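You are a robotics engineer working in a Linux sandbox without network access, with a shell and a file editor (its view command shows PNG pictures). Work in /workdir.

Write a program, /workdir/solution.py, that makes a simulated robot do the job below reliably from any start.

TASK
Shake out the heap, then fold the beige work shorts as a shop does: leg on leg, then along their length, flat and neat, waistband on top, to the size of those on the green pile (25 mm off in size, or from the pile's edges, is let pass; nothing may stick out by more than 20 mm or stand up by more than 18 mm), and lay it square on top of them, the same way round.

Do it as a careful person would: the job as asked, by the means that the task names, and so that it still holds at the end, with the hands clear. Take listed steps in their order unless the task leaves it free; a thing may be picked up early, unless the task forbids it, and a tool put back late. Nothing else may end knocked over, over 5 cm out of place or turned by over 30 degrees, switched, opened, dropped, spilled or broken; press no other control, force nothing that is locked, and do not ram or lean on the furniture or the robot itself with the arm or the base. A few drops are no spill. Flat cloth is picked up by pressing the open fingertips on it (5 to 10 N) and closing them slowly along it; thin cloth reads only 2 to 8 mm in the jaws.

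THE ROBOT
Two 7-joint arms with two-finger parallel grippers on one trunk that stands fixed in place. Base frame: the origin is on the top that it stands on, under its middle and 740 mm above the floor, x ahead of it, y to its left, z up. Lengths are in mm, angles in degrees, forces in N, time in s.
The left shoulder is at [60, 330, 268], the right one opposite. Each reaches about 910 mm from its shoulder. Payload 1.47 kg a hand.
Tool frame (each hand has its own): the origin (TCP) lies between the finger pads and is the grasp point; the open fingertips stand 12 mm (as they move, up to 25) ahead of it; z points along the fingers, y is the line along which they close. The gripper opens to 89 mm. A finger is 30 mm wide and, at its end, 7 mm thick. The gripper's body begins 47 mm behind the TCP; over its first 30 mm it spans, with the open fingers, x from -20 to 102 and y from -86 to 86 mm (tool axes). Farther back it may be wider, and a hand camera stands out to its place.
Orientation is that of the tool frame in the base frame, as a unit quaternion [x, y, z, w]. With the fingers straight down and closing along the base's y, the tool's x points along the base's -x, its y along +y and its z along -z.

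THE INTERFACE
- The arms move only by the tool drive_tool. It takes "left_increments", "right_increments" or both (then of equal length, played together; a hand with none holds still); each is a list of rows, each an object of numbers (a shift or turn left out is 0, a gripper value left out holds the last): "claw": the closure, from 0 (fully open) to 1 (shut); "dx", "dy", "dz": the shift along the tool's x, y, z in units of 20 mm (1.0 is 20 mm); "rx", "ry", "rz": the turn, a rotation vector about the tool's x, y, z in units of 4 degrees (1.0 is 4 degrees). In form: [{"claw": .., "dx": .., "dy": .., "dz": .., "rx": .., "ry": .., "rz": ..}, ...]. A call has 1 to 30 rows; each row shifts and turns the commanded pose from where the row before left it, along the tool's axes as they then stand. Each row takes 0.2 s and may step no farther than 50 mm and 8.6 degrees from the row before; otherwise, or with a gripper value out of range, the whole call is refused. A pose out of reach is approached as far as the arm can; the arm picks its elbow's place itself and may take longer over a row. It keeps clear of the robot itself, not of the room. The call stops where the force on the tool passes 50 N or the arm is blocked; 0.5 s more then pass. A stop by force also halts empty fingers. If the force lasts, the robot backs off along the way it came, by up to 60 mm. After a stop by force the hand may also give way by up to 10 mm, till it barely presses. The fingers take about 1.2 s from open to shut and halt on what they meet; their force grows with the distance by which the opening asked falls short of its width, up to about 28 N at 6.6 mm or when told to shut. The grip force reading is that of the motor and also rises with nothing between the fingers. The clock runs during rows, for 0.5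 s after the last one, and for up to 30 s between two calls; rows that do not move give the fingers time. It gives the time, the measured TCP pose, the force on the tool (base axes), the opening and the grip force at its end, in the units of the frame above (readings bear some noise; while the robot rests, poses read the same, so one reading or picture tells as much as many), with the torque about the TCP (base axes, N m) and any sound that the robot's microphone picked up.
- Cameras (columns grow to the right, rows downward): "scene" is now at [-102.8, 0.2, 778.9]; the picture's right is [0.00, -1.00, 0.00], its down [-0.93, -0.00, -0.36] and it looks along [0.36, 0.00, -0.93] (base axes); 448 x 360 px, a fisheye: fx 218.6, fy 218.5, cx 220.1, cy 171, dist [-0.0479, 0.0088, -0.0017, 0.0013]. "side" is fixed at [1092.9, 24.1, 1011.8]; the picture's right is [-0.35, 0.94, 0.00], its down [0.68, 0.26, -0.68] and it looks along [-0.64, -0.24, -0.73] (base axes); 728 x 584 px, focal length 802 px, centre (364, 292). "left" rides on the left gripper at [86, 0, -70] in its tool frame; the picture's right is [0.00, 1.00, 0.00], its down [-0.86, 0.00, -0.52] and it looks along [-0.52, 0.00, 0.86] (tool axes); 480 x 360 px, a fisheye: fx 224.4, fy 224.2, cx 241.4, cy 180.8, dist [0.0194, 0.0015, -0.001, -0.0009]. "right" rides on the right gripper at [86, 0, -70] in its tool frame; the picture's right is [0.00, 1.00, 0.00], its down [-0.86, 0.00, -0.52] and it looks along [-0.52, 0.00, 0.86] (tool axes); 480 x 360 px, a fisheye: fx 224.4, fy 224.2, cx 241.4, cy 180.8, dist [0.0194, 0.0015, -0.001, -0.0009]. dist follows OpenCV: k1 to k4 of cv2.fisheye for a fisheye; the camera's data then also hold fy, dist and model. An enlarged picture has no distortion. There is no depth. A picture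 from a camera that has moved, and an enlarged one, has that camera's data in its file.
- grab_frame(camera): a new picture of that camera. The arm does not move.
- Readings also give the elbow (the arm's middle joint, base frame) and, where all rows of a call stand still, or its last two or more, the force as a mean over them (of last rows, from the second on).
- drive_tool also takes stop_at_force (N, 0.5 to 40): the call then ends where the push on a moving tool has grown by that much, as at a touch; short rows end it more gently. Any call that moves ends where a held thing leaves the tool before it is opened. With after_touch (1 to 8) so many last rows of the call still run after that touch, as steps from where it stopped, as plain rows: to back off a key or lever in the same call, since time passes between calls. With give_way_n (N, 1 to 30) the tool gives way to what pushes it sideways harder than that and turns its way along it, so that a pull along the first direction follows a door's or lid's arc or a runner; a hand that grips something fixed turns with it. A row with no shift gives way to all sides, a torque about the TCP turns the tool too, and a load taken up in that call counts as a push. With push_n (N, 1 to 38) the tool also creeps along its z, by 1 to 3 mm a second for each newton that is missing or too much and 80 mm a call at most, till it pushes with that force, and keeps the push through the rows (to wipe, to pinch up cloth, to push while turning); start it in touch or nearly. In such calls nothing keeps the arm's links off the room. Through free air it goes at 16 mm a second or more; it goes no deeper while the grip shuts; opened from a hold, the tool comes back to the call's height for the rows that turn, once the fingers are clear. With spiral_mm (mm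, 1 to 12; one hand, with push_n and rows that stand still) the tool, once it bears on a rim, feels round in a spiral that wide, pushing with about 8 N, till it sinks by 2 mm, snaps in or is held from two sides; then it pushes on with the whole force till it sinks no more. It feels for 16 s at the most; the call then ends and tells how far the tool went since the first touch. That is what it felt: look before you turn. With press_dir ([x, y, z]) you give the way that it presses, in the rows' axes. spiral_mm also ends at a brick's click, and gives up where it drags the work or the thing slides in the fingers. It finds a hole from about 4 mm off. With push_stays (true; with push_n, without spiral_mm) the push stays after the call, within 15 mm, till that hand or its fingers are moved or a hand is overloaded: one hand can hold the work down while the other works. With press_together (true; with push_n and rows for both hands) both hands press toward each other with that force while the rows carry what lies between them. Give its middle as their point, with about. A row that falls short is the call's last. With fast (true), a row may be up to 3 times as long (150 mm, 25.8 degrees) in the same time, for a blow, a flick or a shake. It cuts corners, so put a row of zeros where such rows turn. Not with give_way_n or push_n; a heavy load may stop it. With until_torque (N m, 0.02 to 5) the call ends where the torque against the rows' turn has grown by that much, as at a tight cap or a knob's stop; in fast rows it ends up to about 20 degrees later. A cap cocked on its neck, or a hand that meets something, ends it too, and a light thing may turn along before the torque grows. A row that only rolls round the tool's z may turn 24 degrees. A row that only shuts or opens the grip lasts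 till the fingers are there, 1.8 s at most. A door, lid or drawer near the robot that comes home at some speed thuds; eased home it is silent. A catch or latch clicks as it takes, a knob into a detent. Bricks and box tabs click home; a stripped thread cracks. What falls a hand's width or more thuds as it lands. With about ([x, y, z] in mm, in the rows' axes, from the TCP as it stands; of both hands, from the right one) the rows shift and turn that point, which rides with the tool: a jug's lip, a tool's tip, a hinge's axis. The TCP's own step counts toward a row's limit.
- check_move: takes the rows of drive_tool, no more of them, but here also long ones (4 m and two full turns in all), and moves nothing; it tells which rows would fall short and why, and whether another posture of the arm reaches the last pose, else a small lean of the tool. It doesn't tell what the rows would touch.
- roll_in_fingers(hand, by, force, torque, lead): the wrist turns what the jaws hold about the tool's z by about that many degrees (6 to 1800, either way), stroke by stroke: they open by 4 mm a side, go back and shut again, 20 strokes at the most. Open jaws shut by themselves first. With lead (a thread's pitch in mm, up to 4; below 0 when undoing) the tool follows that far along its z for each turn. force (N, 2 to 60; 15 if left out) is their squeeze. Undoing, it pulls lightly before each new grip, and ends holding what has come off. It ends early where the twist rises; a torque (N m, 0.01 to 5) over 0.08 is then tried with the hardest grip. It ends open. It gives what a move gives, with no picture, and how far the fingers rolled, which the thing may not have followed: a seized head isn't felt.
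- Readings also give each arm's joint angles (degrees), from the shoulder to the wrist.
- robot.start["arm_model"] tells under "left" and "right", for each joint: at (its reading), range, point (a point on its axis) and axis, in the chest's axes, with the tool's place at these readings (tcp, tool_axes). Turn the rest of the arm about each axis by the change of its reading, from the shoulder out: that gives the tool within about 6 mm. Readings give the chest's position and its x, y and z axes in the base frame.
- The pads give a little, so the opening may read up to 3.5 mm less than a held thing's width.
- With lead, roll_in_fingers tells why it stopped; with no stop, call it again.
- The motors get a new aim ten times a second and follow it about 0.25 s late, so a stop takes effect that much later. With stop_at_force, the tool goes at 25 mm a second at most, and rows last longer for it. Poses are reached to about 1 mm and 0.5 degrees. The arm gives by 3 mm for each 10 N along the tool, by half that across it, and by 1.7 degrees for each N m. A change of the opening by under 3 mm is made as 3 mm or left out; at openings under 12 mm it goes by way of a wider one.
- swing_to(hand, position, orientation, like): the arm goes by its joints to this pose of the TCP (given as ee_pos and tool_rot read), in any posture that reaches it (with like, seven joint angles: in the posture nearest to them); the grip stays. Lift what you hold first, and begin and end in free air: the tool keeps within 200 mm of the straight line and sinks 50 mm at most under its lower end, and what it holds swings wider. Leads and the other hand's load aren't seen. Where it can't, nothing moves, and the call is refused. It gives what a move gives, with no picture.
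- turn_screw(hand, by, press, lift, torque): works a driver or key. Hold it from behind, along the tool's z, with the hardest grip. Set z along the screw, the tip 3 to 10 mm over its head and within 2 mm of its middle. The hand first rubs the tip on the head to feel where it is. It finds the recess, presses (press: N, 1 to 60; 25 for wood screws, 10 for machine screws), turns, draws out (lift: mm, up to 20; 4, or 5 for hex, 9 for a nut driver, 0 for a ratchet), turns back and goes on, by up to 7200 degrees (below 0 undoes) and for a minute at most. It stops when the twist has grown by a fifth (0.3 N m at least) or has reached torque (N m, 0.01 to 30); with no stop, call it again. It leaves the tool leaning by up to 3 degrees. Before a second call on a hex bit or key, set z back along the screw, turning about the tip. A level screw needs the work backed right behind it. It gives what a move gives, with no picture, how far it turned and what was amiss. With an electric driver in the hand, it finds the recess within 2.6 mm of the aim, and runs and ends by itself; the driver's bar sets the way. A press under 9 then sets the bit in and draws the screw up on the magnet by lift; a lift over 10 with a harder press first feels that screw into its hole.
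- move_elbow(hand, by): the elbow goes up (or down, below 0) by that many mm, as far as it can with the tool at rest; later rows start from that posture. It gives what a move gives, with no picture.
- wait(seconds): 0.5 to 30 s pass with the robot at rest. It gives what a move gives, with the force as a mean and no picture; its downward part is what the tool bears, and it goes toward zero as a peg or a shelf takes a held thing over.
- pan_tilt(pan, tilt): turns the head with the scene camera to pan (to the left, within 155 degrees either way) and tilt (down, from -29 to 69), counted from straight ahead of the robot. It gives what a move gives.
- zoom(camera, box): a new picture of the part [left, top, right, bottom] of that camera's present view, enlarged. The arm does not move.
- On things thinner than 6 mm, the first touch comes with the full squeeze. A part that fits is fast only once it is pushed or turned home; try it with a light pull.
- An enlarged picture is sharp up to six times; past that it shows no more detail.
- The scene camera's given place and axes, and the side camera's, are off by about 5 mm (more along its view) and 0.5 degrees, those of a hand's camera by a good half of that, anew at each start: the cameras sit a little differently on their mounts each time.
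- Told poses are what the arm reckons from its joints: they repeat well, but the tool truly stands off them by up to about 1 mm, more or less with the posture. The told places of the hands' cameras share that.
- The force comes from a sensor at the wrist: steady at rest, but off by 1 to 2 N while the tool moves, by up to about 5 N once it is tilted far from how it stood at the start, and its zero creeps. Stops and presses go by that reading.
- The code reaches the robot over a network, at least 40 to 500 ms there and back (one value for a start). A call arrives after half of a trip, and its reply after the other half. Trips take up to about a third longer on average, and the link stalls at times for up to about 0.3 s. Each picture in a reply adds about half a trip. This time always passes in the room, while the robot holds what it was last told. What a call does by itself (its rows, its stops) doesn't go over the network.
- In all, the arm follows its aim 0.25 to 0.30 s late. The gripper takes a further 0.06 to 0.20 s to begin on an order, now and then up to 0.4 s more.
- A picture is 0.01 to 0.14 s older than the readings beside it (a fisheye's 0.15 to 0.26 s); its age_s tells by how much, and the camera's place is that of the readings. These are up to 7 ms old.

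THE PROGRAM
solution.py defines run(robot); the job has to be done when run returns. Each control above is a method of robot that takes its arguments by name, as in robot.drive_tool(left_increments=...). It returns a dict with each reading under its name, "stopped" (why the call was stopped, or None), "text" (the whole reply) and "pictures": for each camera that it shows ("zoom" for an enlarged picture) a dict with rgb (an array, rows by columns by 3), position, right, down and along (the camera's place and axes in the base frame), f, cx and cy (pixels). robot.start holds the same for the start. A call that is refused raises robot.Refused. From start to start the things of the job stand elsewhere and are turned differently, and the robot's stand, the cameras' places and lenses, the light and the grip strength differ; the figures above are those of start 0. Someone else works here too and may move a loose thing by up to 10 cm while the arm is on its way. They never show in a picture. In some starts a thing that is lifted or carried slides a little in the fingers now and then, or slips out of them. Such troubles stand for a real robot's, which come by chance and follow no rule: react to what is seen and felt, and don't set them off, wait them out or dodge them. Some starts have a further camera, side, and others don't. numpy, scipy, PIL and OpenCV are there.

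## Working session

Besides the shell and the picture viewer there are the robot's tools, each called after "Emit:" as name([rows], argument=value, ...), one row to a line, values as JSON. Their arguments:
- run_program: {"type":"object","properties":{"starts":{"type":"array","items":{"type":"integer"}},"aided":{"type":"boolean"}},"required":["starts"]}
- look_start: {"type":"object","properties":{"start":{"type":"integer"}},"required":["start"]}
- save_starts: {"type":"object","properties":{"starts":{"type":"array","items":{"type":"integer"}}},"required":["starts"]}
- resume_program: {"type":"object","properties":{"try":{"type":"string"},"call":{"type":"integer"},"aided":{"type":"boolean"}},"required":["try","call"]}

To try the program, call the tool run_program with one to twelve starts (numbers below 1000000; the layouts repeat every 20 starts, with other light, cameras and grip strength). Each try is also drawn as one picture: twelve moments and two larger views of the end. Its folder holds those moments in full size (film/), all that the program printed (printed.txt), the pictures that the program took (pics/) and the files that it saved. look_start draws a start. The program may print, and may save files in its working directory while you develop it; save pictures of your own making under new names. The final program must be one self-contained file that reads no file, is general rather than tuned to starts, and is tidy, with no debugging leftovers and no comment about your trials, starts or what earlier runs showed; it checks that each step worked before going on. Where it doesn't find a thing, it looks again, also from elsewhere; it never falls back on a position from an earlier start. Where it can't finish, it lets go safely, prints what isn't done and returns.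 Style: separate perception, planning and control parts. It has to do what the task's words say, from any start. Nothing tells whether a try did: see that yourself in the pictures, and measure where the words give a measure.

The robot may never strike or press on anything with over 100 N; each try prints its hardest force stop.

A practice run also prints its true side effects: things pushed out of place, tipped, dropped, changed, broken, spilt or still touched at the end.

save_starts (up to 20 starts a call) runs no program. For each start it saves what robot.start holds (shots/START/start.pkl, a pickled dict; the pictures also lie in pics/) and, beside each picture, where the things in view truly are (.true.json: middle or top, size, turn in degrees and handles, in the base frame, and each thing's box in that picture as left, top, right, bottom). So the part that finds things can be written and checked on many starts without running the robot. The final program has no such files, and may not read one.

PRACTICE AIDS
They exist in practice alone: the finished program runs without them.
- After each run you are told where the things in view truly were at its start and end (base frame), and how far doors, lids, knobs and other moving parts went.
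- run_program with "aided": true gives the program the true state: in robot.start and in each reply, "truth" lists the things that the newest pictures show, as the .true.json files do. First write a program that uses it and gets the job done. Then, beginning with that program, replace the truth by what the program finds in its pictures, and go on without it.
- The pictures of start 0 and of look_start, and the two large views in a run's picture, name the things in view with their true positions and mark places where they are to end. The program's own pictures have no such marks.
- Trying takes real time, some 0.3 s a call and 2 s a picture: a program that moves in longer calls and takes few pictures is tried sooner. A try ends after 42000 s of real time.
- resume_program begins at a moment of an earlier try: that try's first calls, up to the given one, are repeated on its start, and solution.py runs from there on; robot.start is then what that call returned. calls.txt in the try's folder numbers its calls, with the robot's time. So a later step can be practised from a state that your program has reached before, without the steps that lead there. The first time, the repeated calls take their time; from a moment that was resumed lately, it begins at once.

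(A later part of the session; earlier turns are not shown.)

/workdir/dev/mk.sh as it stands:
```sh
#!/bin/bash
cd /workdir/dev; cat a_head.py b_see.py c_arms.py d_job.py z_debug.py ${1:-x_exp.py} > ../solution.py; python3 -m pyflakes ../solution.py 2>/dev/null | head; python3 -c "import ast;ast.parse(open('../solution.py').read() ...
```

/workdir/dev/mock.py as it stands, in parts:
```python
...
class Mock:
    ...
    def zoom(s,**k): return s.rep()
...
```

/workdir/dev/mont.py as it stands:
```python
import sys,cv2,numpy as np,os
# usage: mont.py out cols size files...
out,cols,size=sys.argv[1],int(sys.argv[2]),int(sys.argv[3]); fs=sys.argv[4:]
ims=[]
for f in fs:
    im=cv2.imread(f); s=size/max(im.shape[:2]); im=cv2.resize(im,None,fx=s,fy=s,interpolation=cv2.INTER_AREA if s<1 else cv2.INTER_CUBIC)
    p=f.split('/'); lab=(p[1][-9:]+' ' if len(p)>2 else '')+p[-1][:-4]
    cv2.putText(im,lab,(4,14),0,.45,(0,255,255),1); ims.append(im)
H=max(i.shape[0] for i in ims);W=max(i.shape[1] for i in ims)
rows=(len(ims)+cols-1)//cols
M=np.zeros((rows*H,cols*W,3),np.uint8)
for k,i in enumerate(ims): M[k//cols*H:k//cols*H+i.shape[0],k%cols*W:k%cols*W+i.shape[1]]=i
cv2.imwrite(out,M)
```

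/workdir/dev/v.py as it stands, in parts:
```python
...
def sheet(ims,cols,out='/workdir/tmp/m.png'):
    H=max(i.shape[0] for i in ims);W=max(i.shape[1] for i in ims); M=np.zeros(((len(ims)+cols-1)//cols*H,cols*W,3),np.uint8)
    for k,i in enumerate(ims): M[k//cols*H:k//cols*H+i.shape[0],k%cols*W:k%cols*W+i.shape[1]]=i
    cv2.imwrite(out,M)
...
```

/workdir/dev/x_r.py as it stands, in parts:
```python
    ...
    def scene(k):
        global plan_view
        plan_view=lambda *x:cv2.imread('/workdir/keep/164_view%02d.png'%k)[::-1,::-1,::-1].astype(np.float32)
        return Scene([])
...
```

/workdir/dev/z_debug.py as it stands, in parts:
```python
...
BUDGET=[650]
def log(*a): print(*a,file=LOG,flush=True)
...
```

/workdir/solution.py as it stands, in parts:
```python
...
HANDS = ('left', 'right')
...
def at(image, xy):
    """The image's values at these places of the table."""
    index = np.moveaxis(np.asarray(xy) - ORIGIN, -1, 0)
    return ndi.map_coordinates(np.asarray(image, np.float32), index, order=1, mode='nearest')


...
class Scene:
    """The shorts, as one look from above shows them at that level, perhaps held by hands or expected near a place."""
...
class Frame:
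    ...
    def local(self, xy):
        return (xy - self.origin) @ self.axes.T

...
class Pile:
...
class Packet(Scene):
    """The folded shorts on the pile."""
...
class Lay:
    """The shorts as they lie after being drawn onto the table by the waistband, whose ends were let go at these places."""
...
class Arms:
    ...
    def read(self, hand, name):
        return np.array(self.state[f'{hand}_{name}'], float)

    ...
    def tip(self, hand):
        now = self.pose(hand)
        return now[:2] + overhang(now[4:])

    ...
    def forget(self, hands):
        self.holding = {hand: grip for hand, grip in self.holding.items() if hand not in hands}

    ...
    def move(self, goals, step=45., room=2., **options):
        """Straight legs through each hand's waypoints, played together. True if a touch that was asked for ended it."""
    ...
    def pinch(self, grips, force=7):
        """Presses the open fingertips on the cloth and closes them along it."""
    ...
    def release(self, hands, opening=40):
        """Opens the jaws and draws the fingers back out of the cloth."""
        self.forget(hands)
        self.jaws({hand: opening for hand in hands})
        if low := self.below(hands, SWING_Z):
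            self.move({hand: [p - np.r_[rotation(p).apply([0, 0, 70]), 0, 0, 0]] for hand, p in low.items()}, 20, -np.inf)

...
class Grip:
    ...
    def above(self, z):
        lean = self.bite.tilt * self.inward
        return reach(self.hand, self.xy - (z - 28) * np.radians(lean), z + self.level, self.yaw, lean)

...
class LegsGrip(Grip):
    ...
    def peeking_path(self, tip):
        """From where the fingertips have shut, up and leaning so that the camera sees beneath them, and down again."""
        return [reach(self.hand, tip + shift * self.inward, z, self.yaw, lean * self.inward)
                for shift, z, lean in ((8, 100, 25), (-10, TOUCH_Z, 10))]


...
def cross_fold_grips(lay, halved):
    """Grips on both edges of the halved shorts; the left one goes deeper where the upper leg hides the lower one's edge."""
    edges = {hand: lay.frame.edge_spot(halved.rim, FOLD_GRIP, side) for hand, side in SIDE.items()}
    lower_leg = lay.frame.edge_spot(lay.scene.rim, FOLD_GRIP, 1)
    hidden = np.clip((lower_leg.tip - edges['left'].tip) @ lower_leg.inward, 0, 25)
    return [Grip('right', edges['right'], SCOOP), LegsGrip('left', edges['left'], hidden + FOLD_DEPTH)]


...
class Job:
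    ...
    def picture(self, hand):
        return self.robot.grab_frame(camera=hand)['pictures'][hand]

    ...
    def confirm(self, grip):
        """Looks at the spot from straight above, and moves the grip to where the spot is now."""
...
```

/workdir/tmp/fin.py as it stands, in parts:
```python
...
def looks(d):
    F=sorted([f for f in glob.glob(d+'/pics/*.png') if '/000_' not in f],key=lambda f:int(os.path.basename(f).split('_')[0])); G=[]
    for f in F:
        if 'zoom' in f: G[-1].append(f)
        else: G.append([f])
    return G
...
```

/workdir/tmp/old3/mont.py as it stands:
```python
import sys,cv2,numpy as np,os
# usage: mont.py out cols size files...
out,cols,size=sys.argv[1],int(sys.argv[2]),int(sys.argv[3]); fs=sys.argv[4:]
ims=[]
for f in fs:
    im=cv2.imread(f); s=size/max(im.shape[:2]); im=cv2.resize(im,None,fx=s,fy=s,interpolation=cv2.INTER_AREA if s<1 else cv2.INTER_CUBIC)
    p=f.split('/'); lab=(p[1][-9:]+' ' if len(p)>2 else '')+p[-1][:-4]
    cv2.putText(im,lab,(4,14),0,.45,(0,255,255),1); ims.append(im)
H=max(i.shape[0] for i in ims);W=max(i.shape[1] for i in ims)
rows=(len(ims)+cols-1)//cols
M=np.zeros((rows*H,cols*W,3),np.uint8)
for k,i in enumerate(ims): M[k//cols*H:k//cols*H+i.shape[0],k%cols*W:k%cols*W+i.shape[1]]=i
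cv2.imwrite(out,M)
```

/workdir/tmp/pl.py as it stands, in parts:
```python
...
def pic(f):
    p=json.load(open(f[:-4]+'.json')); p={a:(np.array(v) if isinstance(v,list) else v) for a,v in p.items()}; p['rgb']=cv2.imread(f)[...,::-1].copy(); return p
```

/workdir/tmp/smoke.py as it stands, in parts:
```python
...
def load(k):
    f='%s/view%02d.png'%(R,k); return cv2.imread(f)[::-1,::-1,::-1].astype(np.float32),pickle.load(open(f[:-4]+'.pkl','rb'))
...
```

View /workdir/tmp/s240.png

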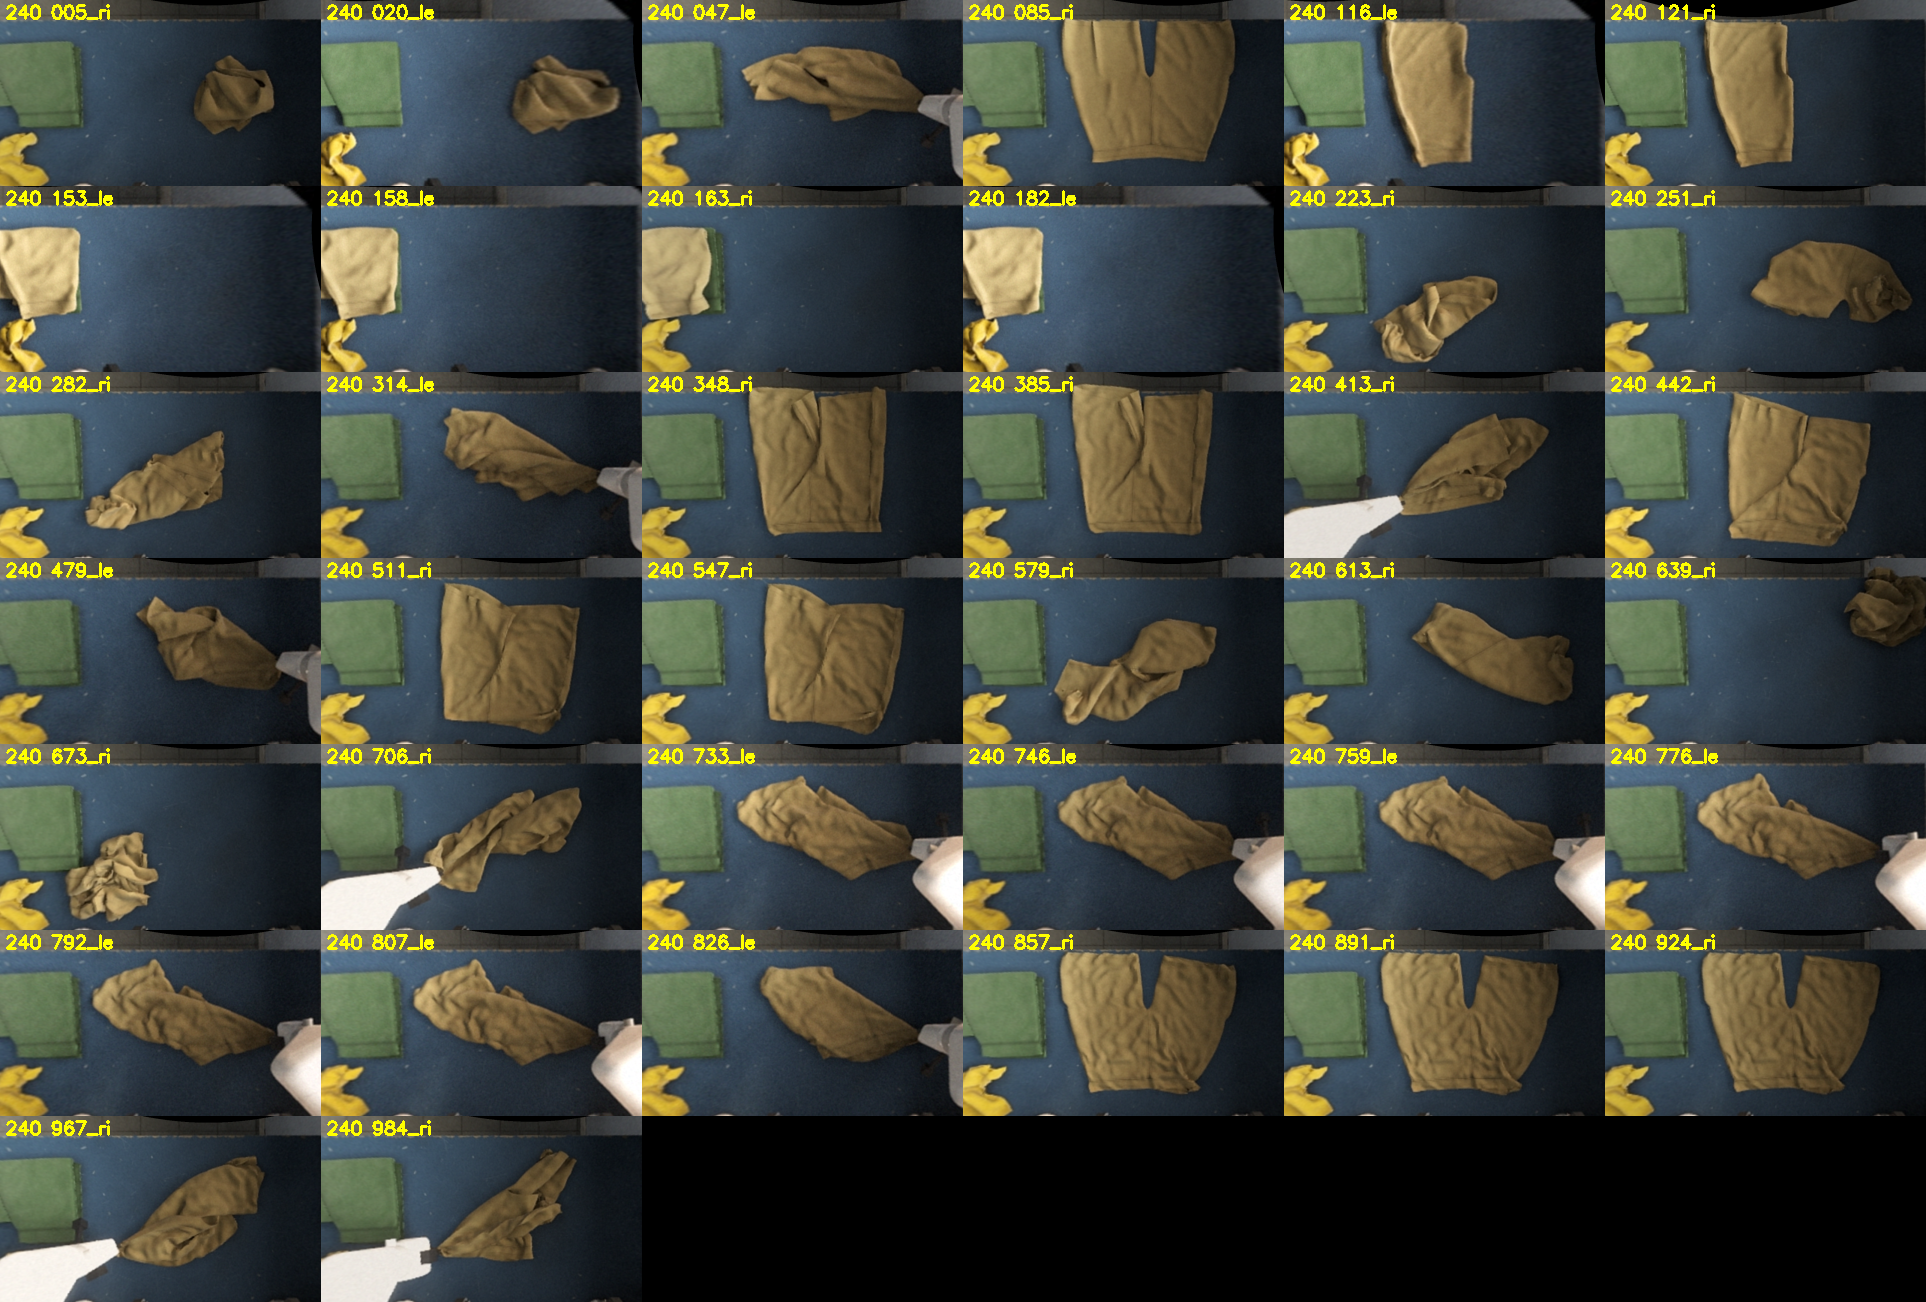

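View /workdir/tmp/s241.png

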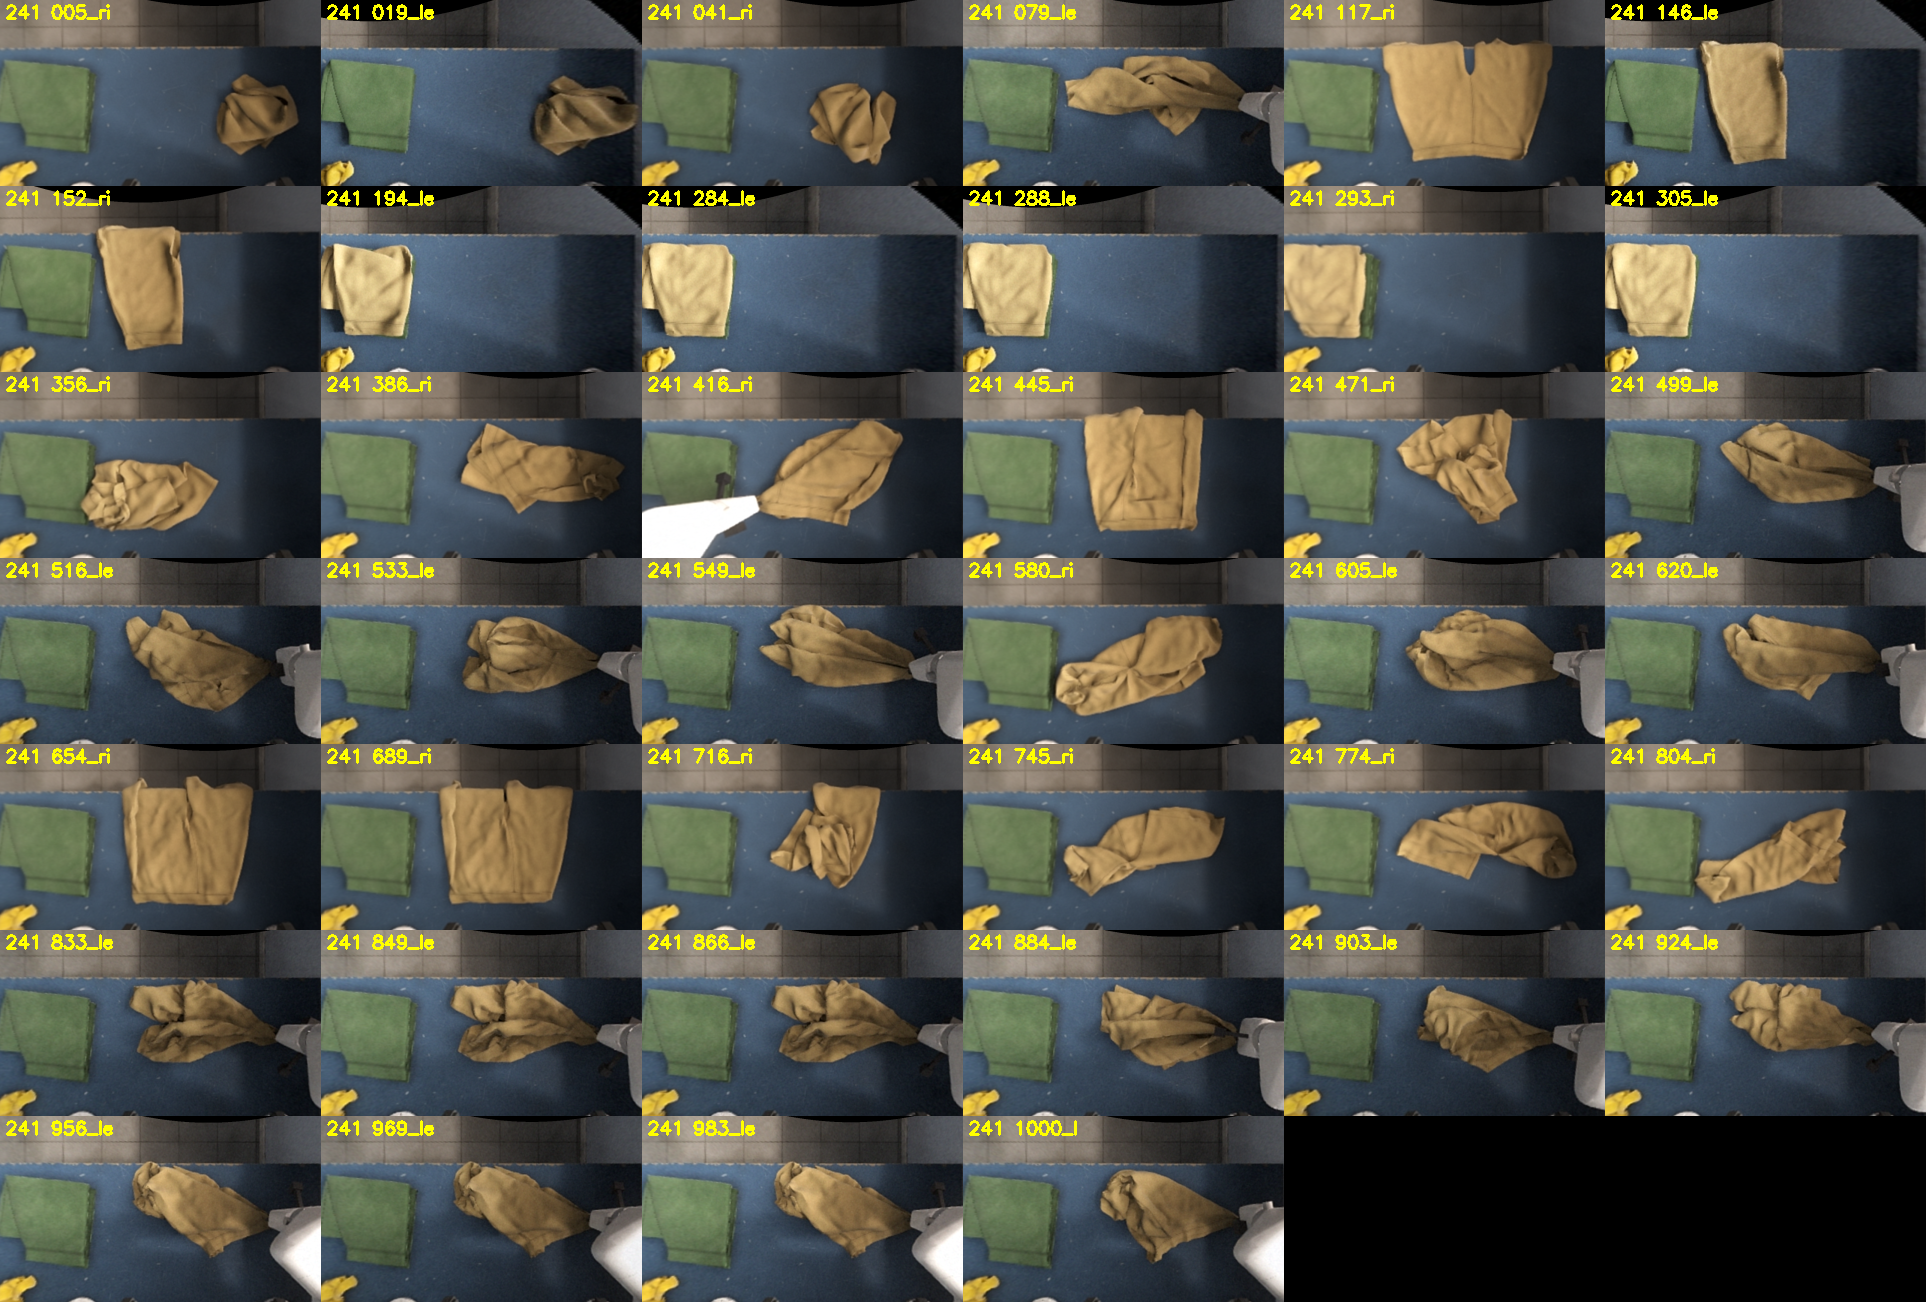

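View /workdir/tmp/s256.png

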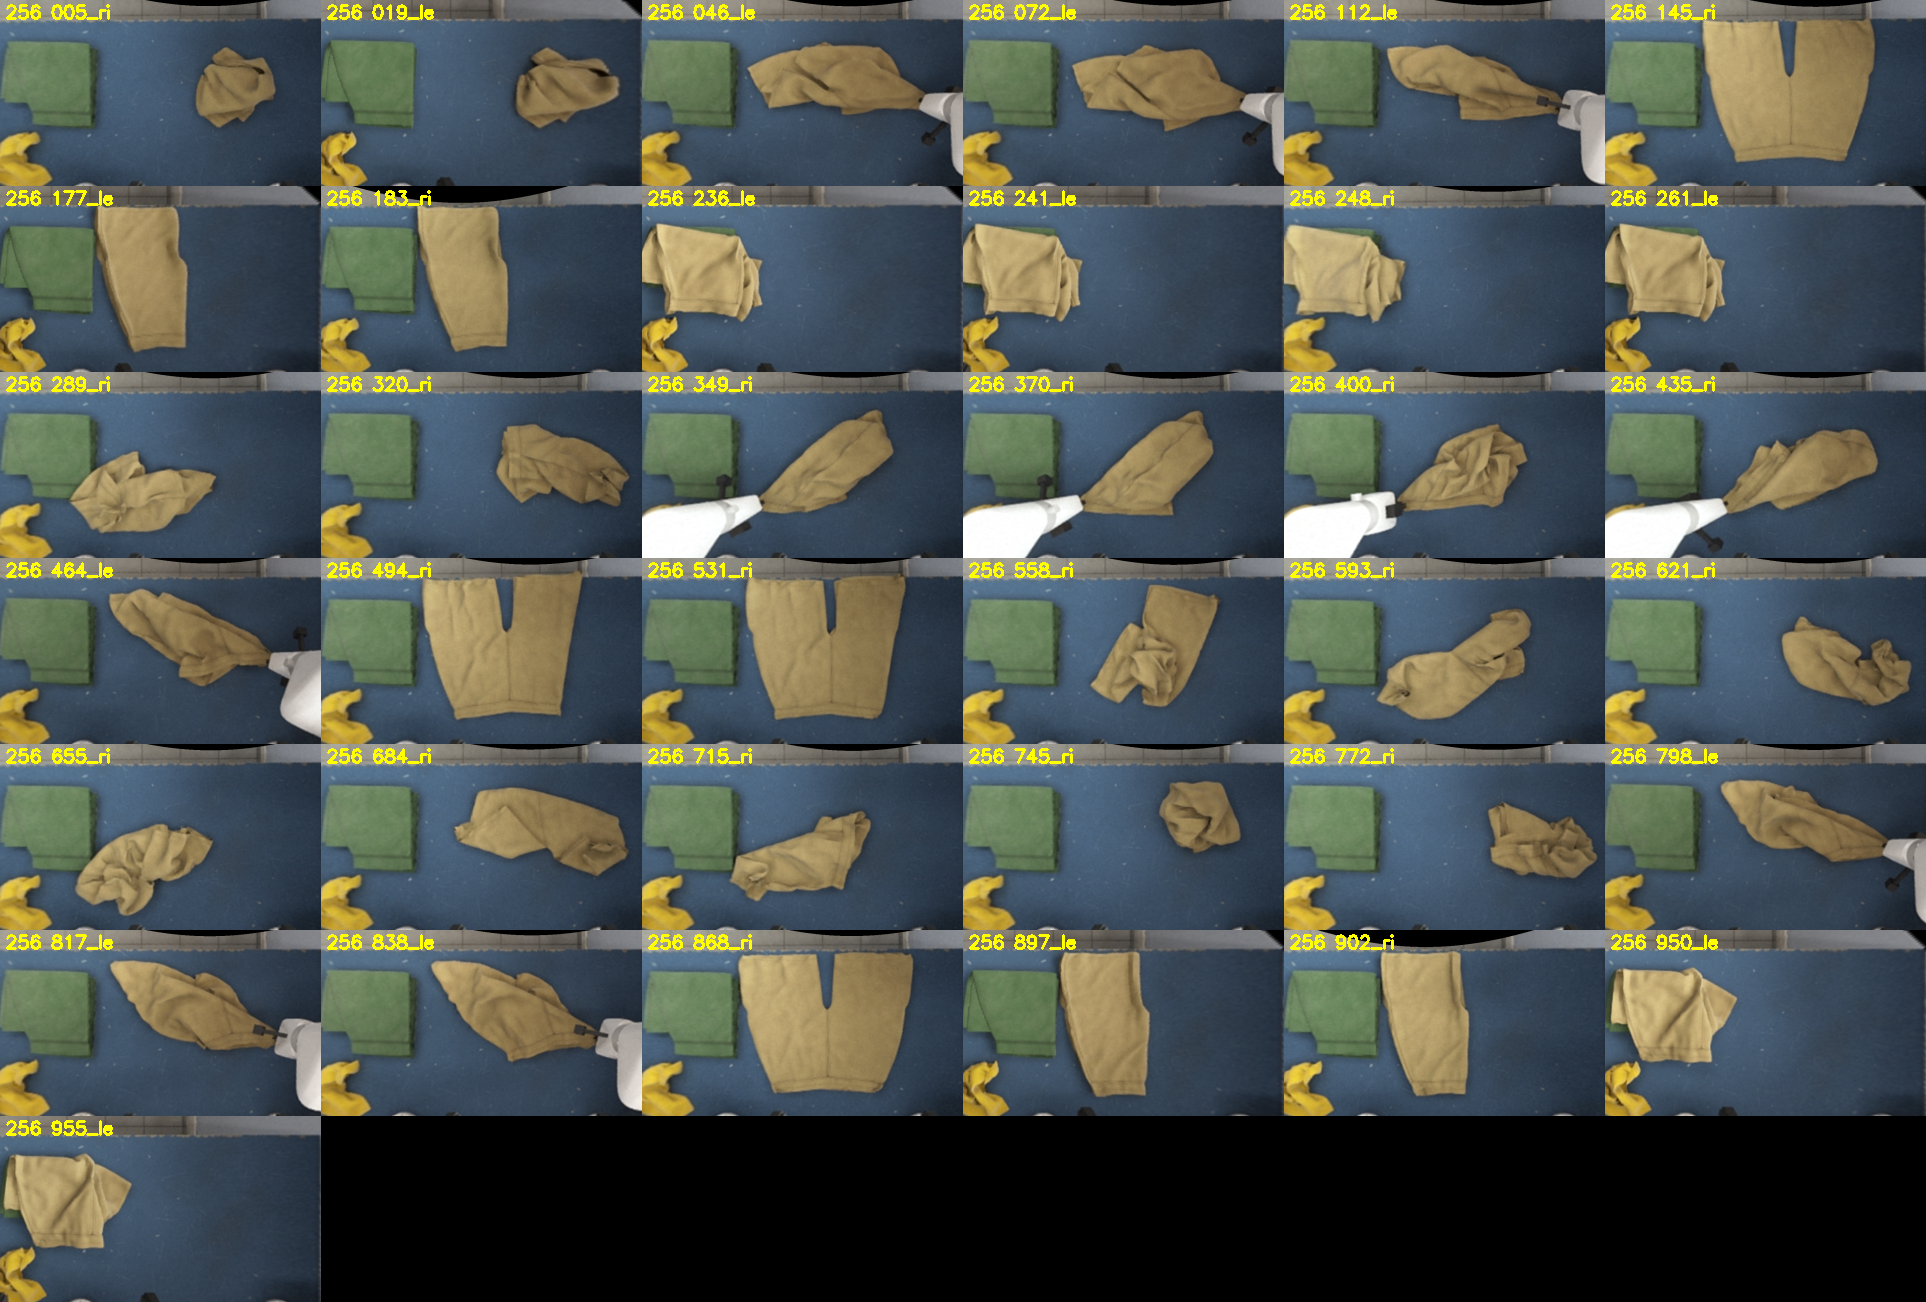

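```bash
cd /workdir; cat > tmp/c2.py <<'E'
import sys; sys.argv=sys.argv[:1]
exec(open('/workdir/tmp/fin.py').read().split('ims=[]')[0])
ims=[]
for s,p,ks in ((240,116,(153,158)),(241,146,(194,284,288))):
    G={int(os.path.basename(g[0]).split('_')[0]):g for g in looks('/workdir/runs/065_start%d'%s)}
    pile=Pile([pic(f) for f in G[p]])
    for k in ks:
        P=Packet(pile,[pic(f) for f in G[k]]); print(s,k,P.errors,P.misfit,pile.extent)
        z=1.3; F=pile.frame; xy=F.origin+np.stack(np.meshgrid(np.arange(320,-50,-1/z),np.arange(360,-40,-1/z),indexing='ij'),-1)@F.axes
        im=np.dstack([at(P.view[...,k],xy) for k in (2,1,0)]); im=(im*.8).clip(0,255).astype(np.uint8).copy()
        for l in F.local(pile.rim)[::3]: cv2.circle(im,(int((360-l[1])*z),int((320-l[0])*z)),1,(0,0,255),-1)
        ims.append(im)
sheet(ims,3,'/workdir/tmp/m2.png')
E
python3 tmp/c2.py & 
F=$(ls runs/065_start256/pics/*.png | awk -F/ '{split($NF,a,"_"); n=a[1]+0; if ((n>=190 && n<=235)||(n>=908&&n<=949)) print}'); echo $F | tr ' ' '\n' | xargs -n1 basename | tr '\n' ' '; python3 dev/mont.py tmp/m3.png 5 390 $F; wait; grep -n "def shows_cloth" -A14 solution.py; python3 tmp/fin.py runs/065_start{242,243,245,246,247,251,253,255,259}
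```

```text
190_zoom.png 191_left.png 192_zoom.png 199_left.png 908_right.png 909_zoom.png 910_left.png 911_zoom.png 240 153 [-44.   3.  -2.   9.   0.] 44.04489715428102 [ -1.  -1. 275. 304.]
240 158 [-74.   6.  -3.   9.   1.] 73.77582441153953 [ -1.  -1. 275. 304.]
241 194 [-3.  8. 17. -1.  0.] 20.902131965561775 [ -1.  -1. 274. 303.]
241 284 [-7. 10. 18. -1.  0.] 25.12578158002546 [ -1.  -1. 274. 303.]
241 288 [-6.  9. 19. -1.  2.] 25.257684744423976 [ -1.  -1. 274. 303.]
314:def shows_cloth(picture, place, z):
315-    """Whether the picture has the shorts' warm colour at this place, and not the table's blue, be it in the shade."""
316-    red, _, blue = np.moveaxis(blur(plan_view([picture], z), 2), -1, 0)
317-    return at(red - blue, [place])[0] > 0
318-
319-
320-def disc(radius):
321-    return cv2.getStructuringElement(cv2.MORPH_ELLIPSE, (2 * radius + 1,) * 2)
322-
323-
324-def solid(mask, radius):
325-    """The mask without its specks and threads."""
326-    return cv2.morphologyEx(mask.astype(np.uint8), cv2.MORPH_OPEN, disc(radius))
327-
328-
242 err [-0.  2.  8. -4.] size [284. 298.] pile [275. 304.]
243 err [-2.  3.  4. -7.] size [280. 292.] pile [274. 302.]
245 err [-5. -2.  6. -7.] size [287. 299.] pile [276. 304.]
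246 err [-9.  7.  4.  9.] size [287. 304.] pile [273. 302.]
247 err [-1. -2.  8. -2.] size [290. 310.] pile [281. 310.]
251 err [-1.  9. 11.  4.] size [289. 301.] pile [277. 305.]
253 err [  6.  -4.   8. -10.] size [279. 301.] pile [278. 306.]
255 err [-4. 11. -0.  3.] size [277. 293.] pile [273. 301.]
259 err [-8.  5. -2. -3.] size [282. 297.] pile [276. 305.]
```

View /workdir/tmp/m2.png

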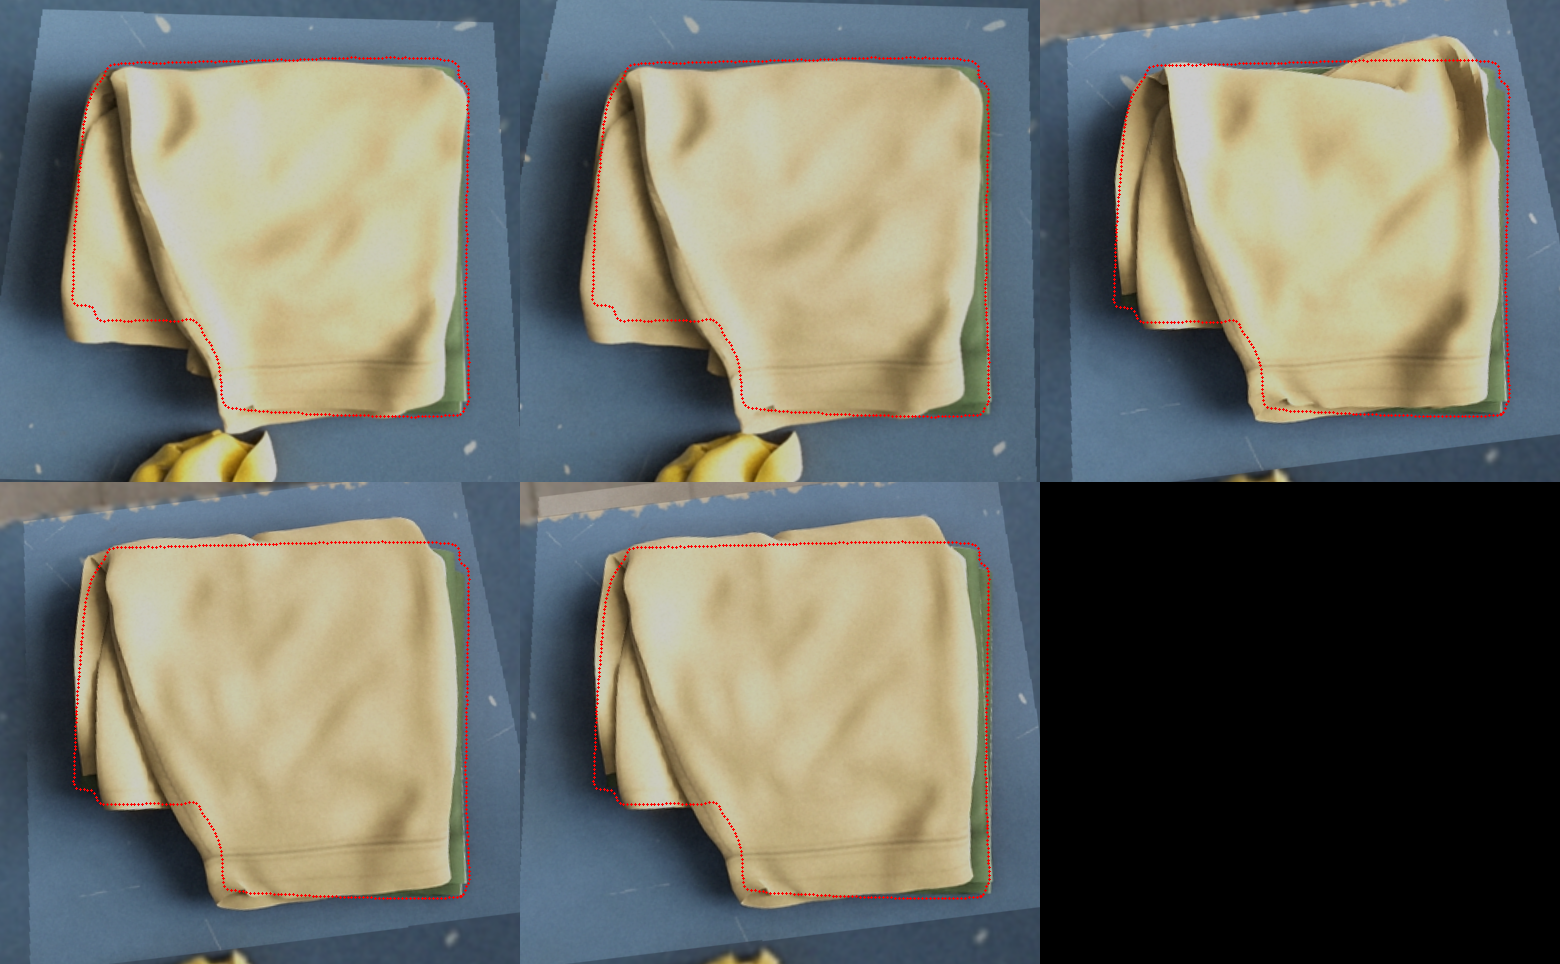

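View /workdir/tmp/m3.png

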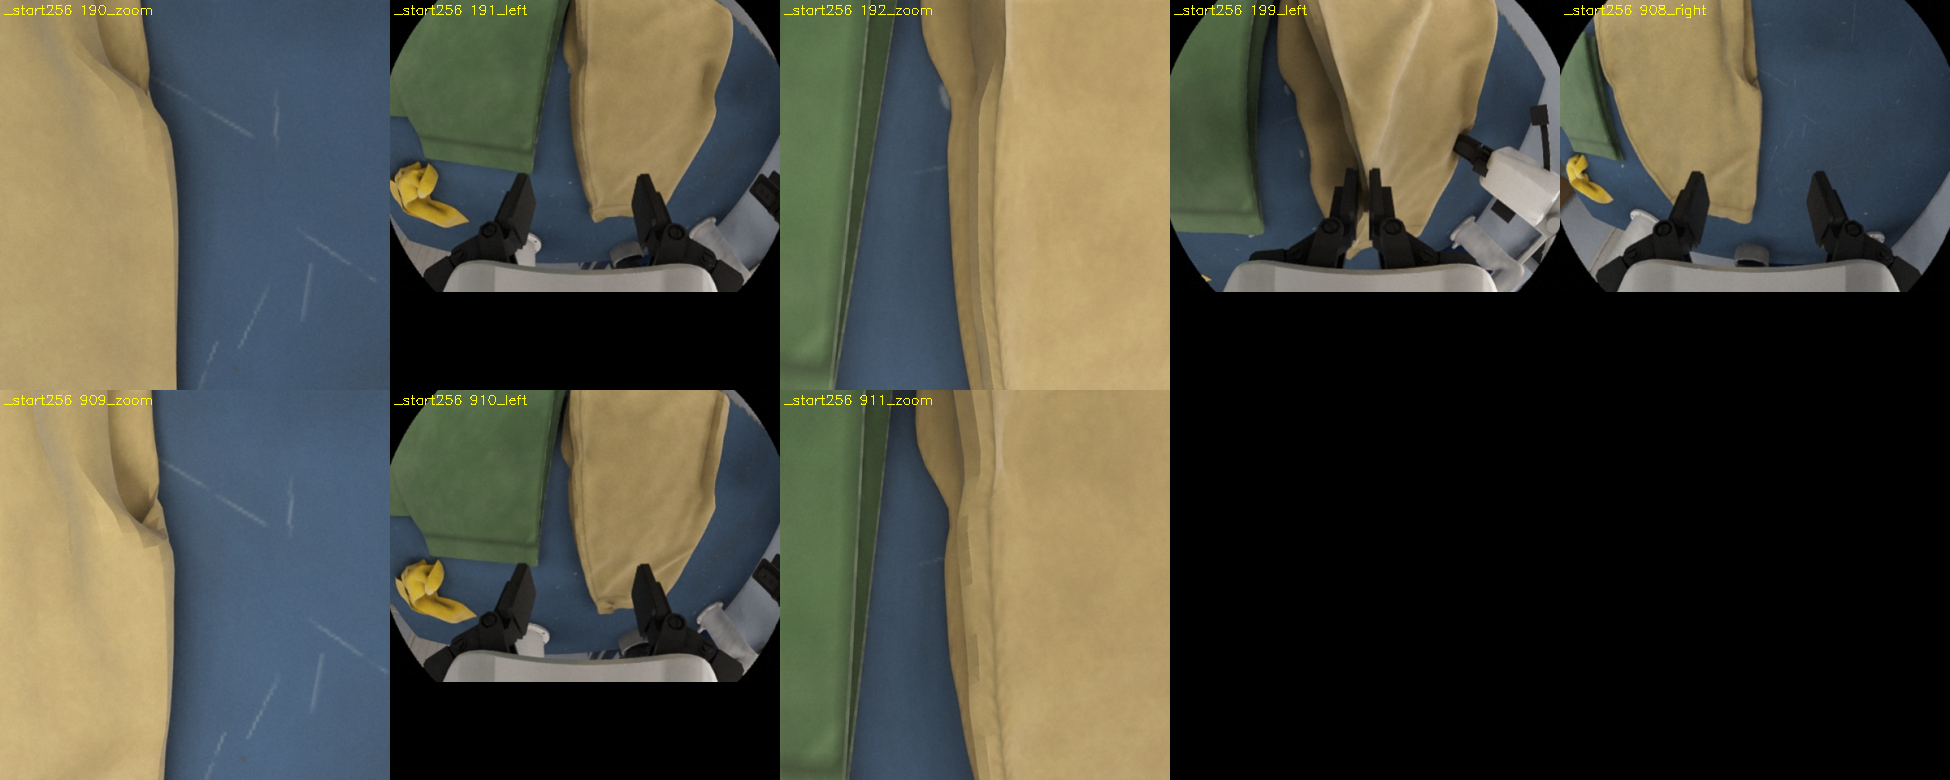

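```bash
cd /workdir; sed -n 158,200p runs/065_start256/calls.txt | tr '\n' ';'; ls runs/065_start256/pics | grep png | awk -F_ '$1>=145 && $1<=199' | tr '\n' ' '; mkdir -p keep/065; cp -r runs/065_start{240,241,256} keep/065/
```

```text
158 259.6 s swing_to;159 260.8 s drive_tool;160 260.8 s grab_frame;161 260.9 s zoom;162 262.4 s grab_frame;163 262.5 s zoom;164 265.6 s drive_tool;165 267.4 s drive_tool;166 275.4 s drive_tool;167 276.9 s drive_tool;168 278.1 s drive_tool;169 278.1 s grab_frame;170 279.7 s drive_tool;171 281.1 s drive_tool;172 283.3 s drive_tool;173 284.3 s drive_tool;174 285.7 s drive_tool;175 286.9 s drive_tool;176 289.3 s drive_tool;177 297.2 s drive_tool;178 298.1 s drive_tool;179 299.4 s drive_tool;180 301.0 s drive_tool;181 302.4 s drive_tool;182 304.6 s drive_tool;183 305.6 s drive_tool;184 306.9 s drive_tool;185 308.4 s drive_tool;186 310.0 s drive_tool;187 317.9 s drive_tool;188 318.8 s drive_tool;189 320.1 s drive_tool;190 321.3 s drive_tool;191 324.3 s drive_tool;192 325.9 s drive_tool;193 328.8 s drive_tool;194 330.3 s wait;195 334.7 s drive_tool;196 336.9 s drive_tool;197 338.5 s drive_tool;198 339.9 s drive_tool;199 342.4 s swing_to;200 345.3 s swing_to;145_right.png 146_zoom.png 147_zoom.png 148_zoom.png 149_zoom.png 150_zoom.png 151_zoom.png 152_zoom.png 153_zoom.png 158_right.png 159_zoom.png 160_left.png 161_zoom.png 177_left.png 178_zoom.png 183_right.png 184_zoom.png 185_zoom.png 189_right.png 190_zoom.png 191_left.png 192_zoom.png 199_left.png 
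```

```bash
cd /workdir; cat > dev/x_r3.py <<'E'
import glob,json
def vary(): pass
def trouble(*a,**k): pass
def pic(f):
    p=json.load(open(f[:-4]+'.json')); p={a:(np.array(v) if isinstance(v,list) else v) for a,v in p.items()}; p['rgb']=cv2.imread(f)[...,::-1].copy(); return p
def pics(a,b): return [pic(glob.glob('/workdir/keep/065/065_start256/pics/%03d_*.png'%k)[0]) for k in range(a,b+1)]
def setup():
    sc=Scene([p for p in pics(145,153) if p['f']<1200]); pile=Pile(pics(177,178)); halved=Scene(pics(183,185),18)
    C=sorted([c.tip for c in sc.corners],key=lambda t:t[0])[:2]; C.sort(key=lambda t:-t[1])
    lay=Lay(sc,dict(zip(HANDS,C))); grips=cross_fold_grips(lay,halved)
    for g,k in zip(grips,(189,191)):
        j=Job.__new__(Job); j.picture=lambda h:pics(k,k)[0]; j.enlarge=lambda *a:pics(k+1,k+1)[0]; j.confirm(g)
    return lay,halved,pile,grips
def _run(robot):
    job=Job(robot); arms=job.arms; BUDGET[0]=1e4
    lay,halved,pile,grips=setup(); job.pile=pile; job.edge=lay.scene.edge; arms.stretched={'right'}; g=grips[1]
    def see(tag):
        log('SEE',tag); robot.zoom(camera='left',box=[150,150,330,300]); robot.zoom(camera='right',box=[20,80,200,260])
    def peek():
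        up,down=g.peeking_path(arms.tip('left')); arms.forget(['left']); arms.move({'left':[up]},step=30); job.picture('left'); arms.move({'left':[down]},step=20)
        arms.release(['left'])
    call=arms.call
    def spy(name,**k):
        if 'push_n' in k and SPLIT:
            call(name,push_n=k['push_n'],left_increments=k['left_increments'][:4]); see('pressed')
        r=call(name,**k)
        if 'push_n' in k: log(arms.state['text'][:300]); see('shut')
        return r
    arms.call=spy
    SPLIT=0; arms.pinch(grips); peek()
    SPLIT=1; arms.pinch([g]); peek()
E
sh dev/mk.sh x_r3.py; cd tmp; python3 -c "
exec(open('../solution.py').read())
lay,h,p,G=setup(); print(lay.waist,lay.frame.origin,lay.frame.angle,p.frame.origin,p.frame.angle,[(g.spot.tip,g.xy,g.bite,g.above(40)) for g in G], p.frame.local(G[1].spot.tip))"; cat log.txt
```

```text
359.6506625460883 [201.5 -22.8] 1.223522819578477 [314.  297.7] -3.0 [(array([432.5, -17. ]), array([432.3,  -7. ]), Bite(opening=32.0, inset=10.0, sweep=10.0, tilt=5.0), array([432.4, -10.2,  40. ,   1.2,  -0.1,   5. ])), (array([425. , 249.4]), array([428. , 236.2]), Bite(opening=np.float64(41.0), inset=np.float64(13.5), sweep=np.float64(18.5), tilt=10.0), array([426.5, 242.5,  40. ,  12.8,   2.2,  -9.8]))] [113.3 -42.5]
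lay [200.7 161. ] [ 202.1 -198.6] 359.6506625460883 [201.5 -22.8] 1.223522819578477 6.170709 523.2287363174996
confirm right [432.5 -20. ] [-0.  3.] 20
confirm left [427.  240.7] [-2.   8.6] 20
```

Emit:
resume_program(try="065_start256", call=163)

```text
start 256: the program ran to its end; ended at 310 s after 29 calls; force stops 0; side effects: work shorts is still touched; picture: runs/066_start256/film.png
truly, at the start (base frame, mm): beige work shorts middle [439.0, -186.0, 30.0], its own corners (two of the hem, then the upper outer ends) [[488.0, -194.0, 1.0], [482.0, -82.0, 1.0], [366.0, -62.0, 4.0], [343.0, -204.0, 3.0]], the middle of its top edge [415.0, -105.0, 1.0], 19% lying open
truly, at the end (base frame, mm): beige work shorts middle [431.0, 126.0, 7.0], its own corners (two of the hem, then the upper outer ends) [[635.0, 278.0, 17.0], [649.0, 289.0, 4.0], [208.0, 175.0, 7.0], [222.0, 172.0, 20.0]], the middle of its top edge [207.0, 2.0, 13.0], 46% lying open; folded green shorts middle [460.0, 449.0, 24.0], turned 89.0 degrees; folded green shorts middle [469.0, 448.0, 8.0], turned 86.0 degrees; duster middle [216.0, 554.0, 19.0], its own corners [[298.0, 500.0, 4.0], [230.0, 561.0, 1.0], [246.0, 602.0, 25.0], [134.0, 445.0, 2.0]], 28% lying open
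```

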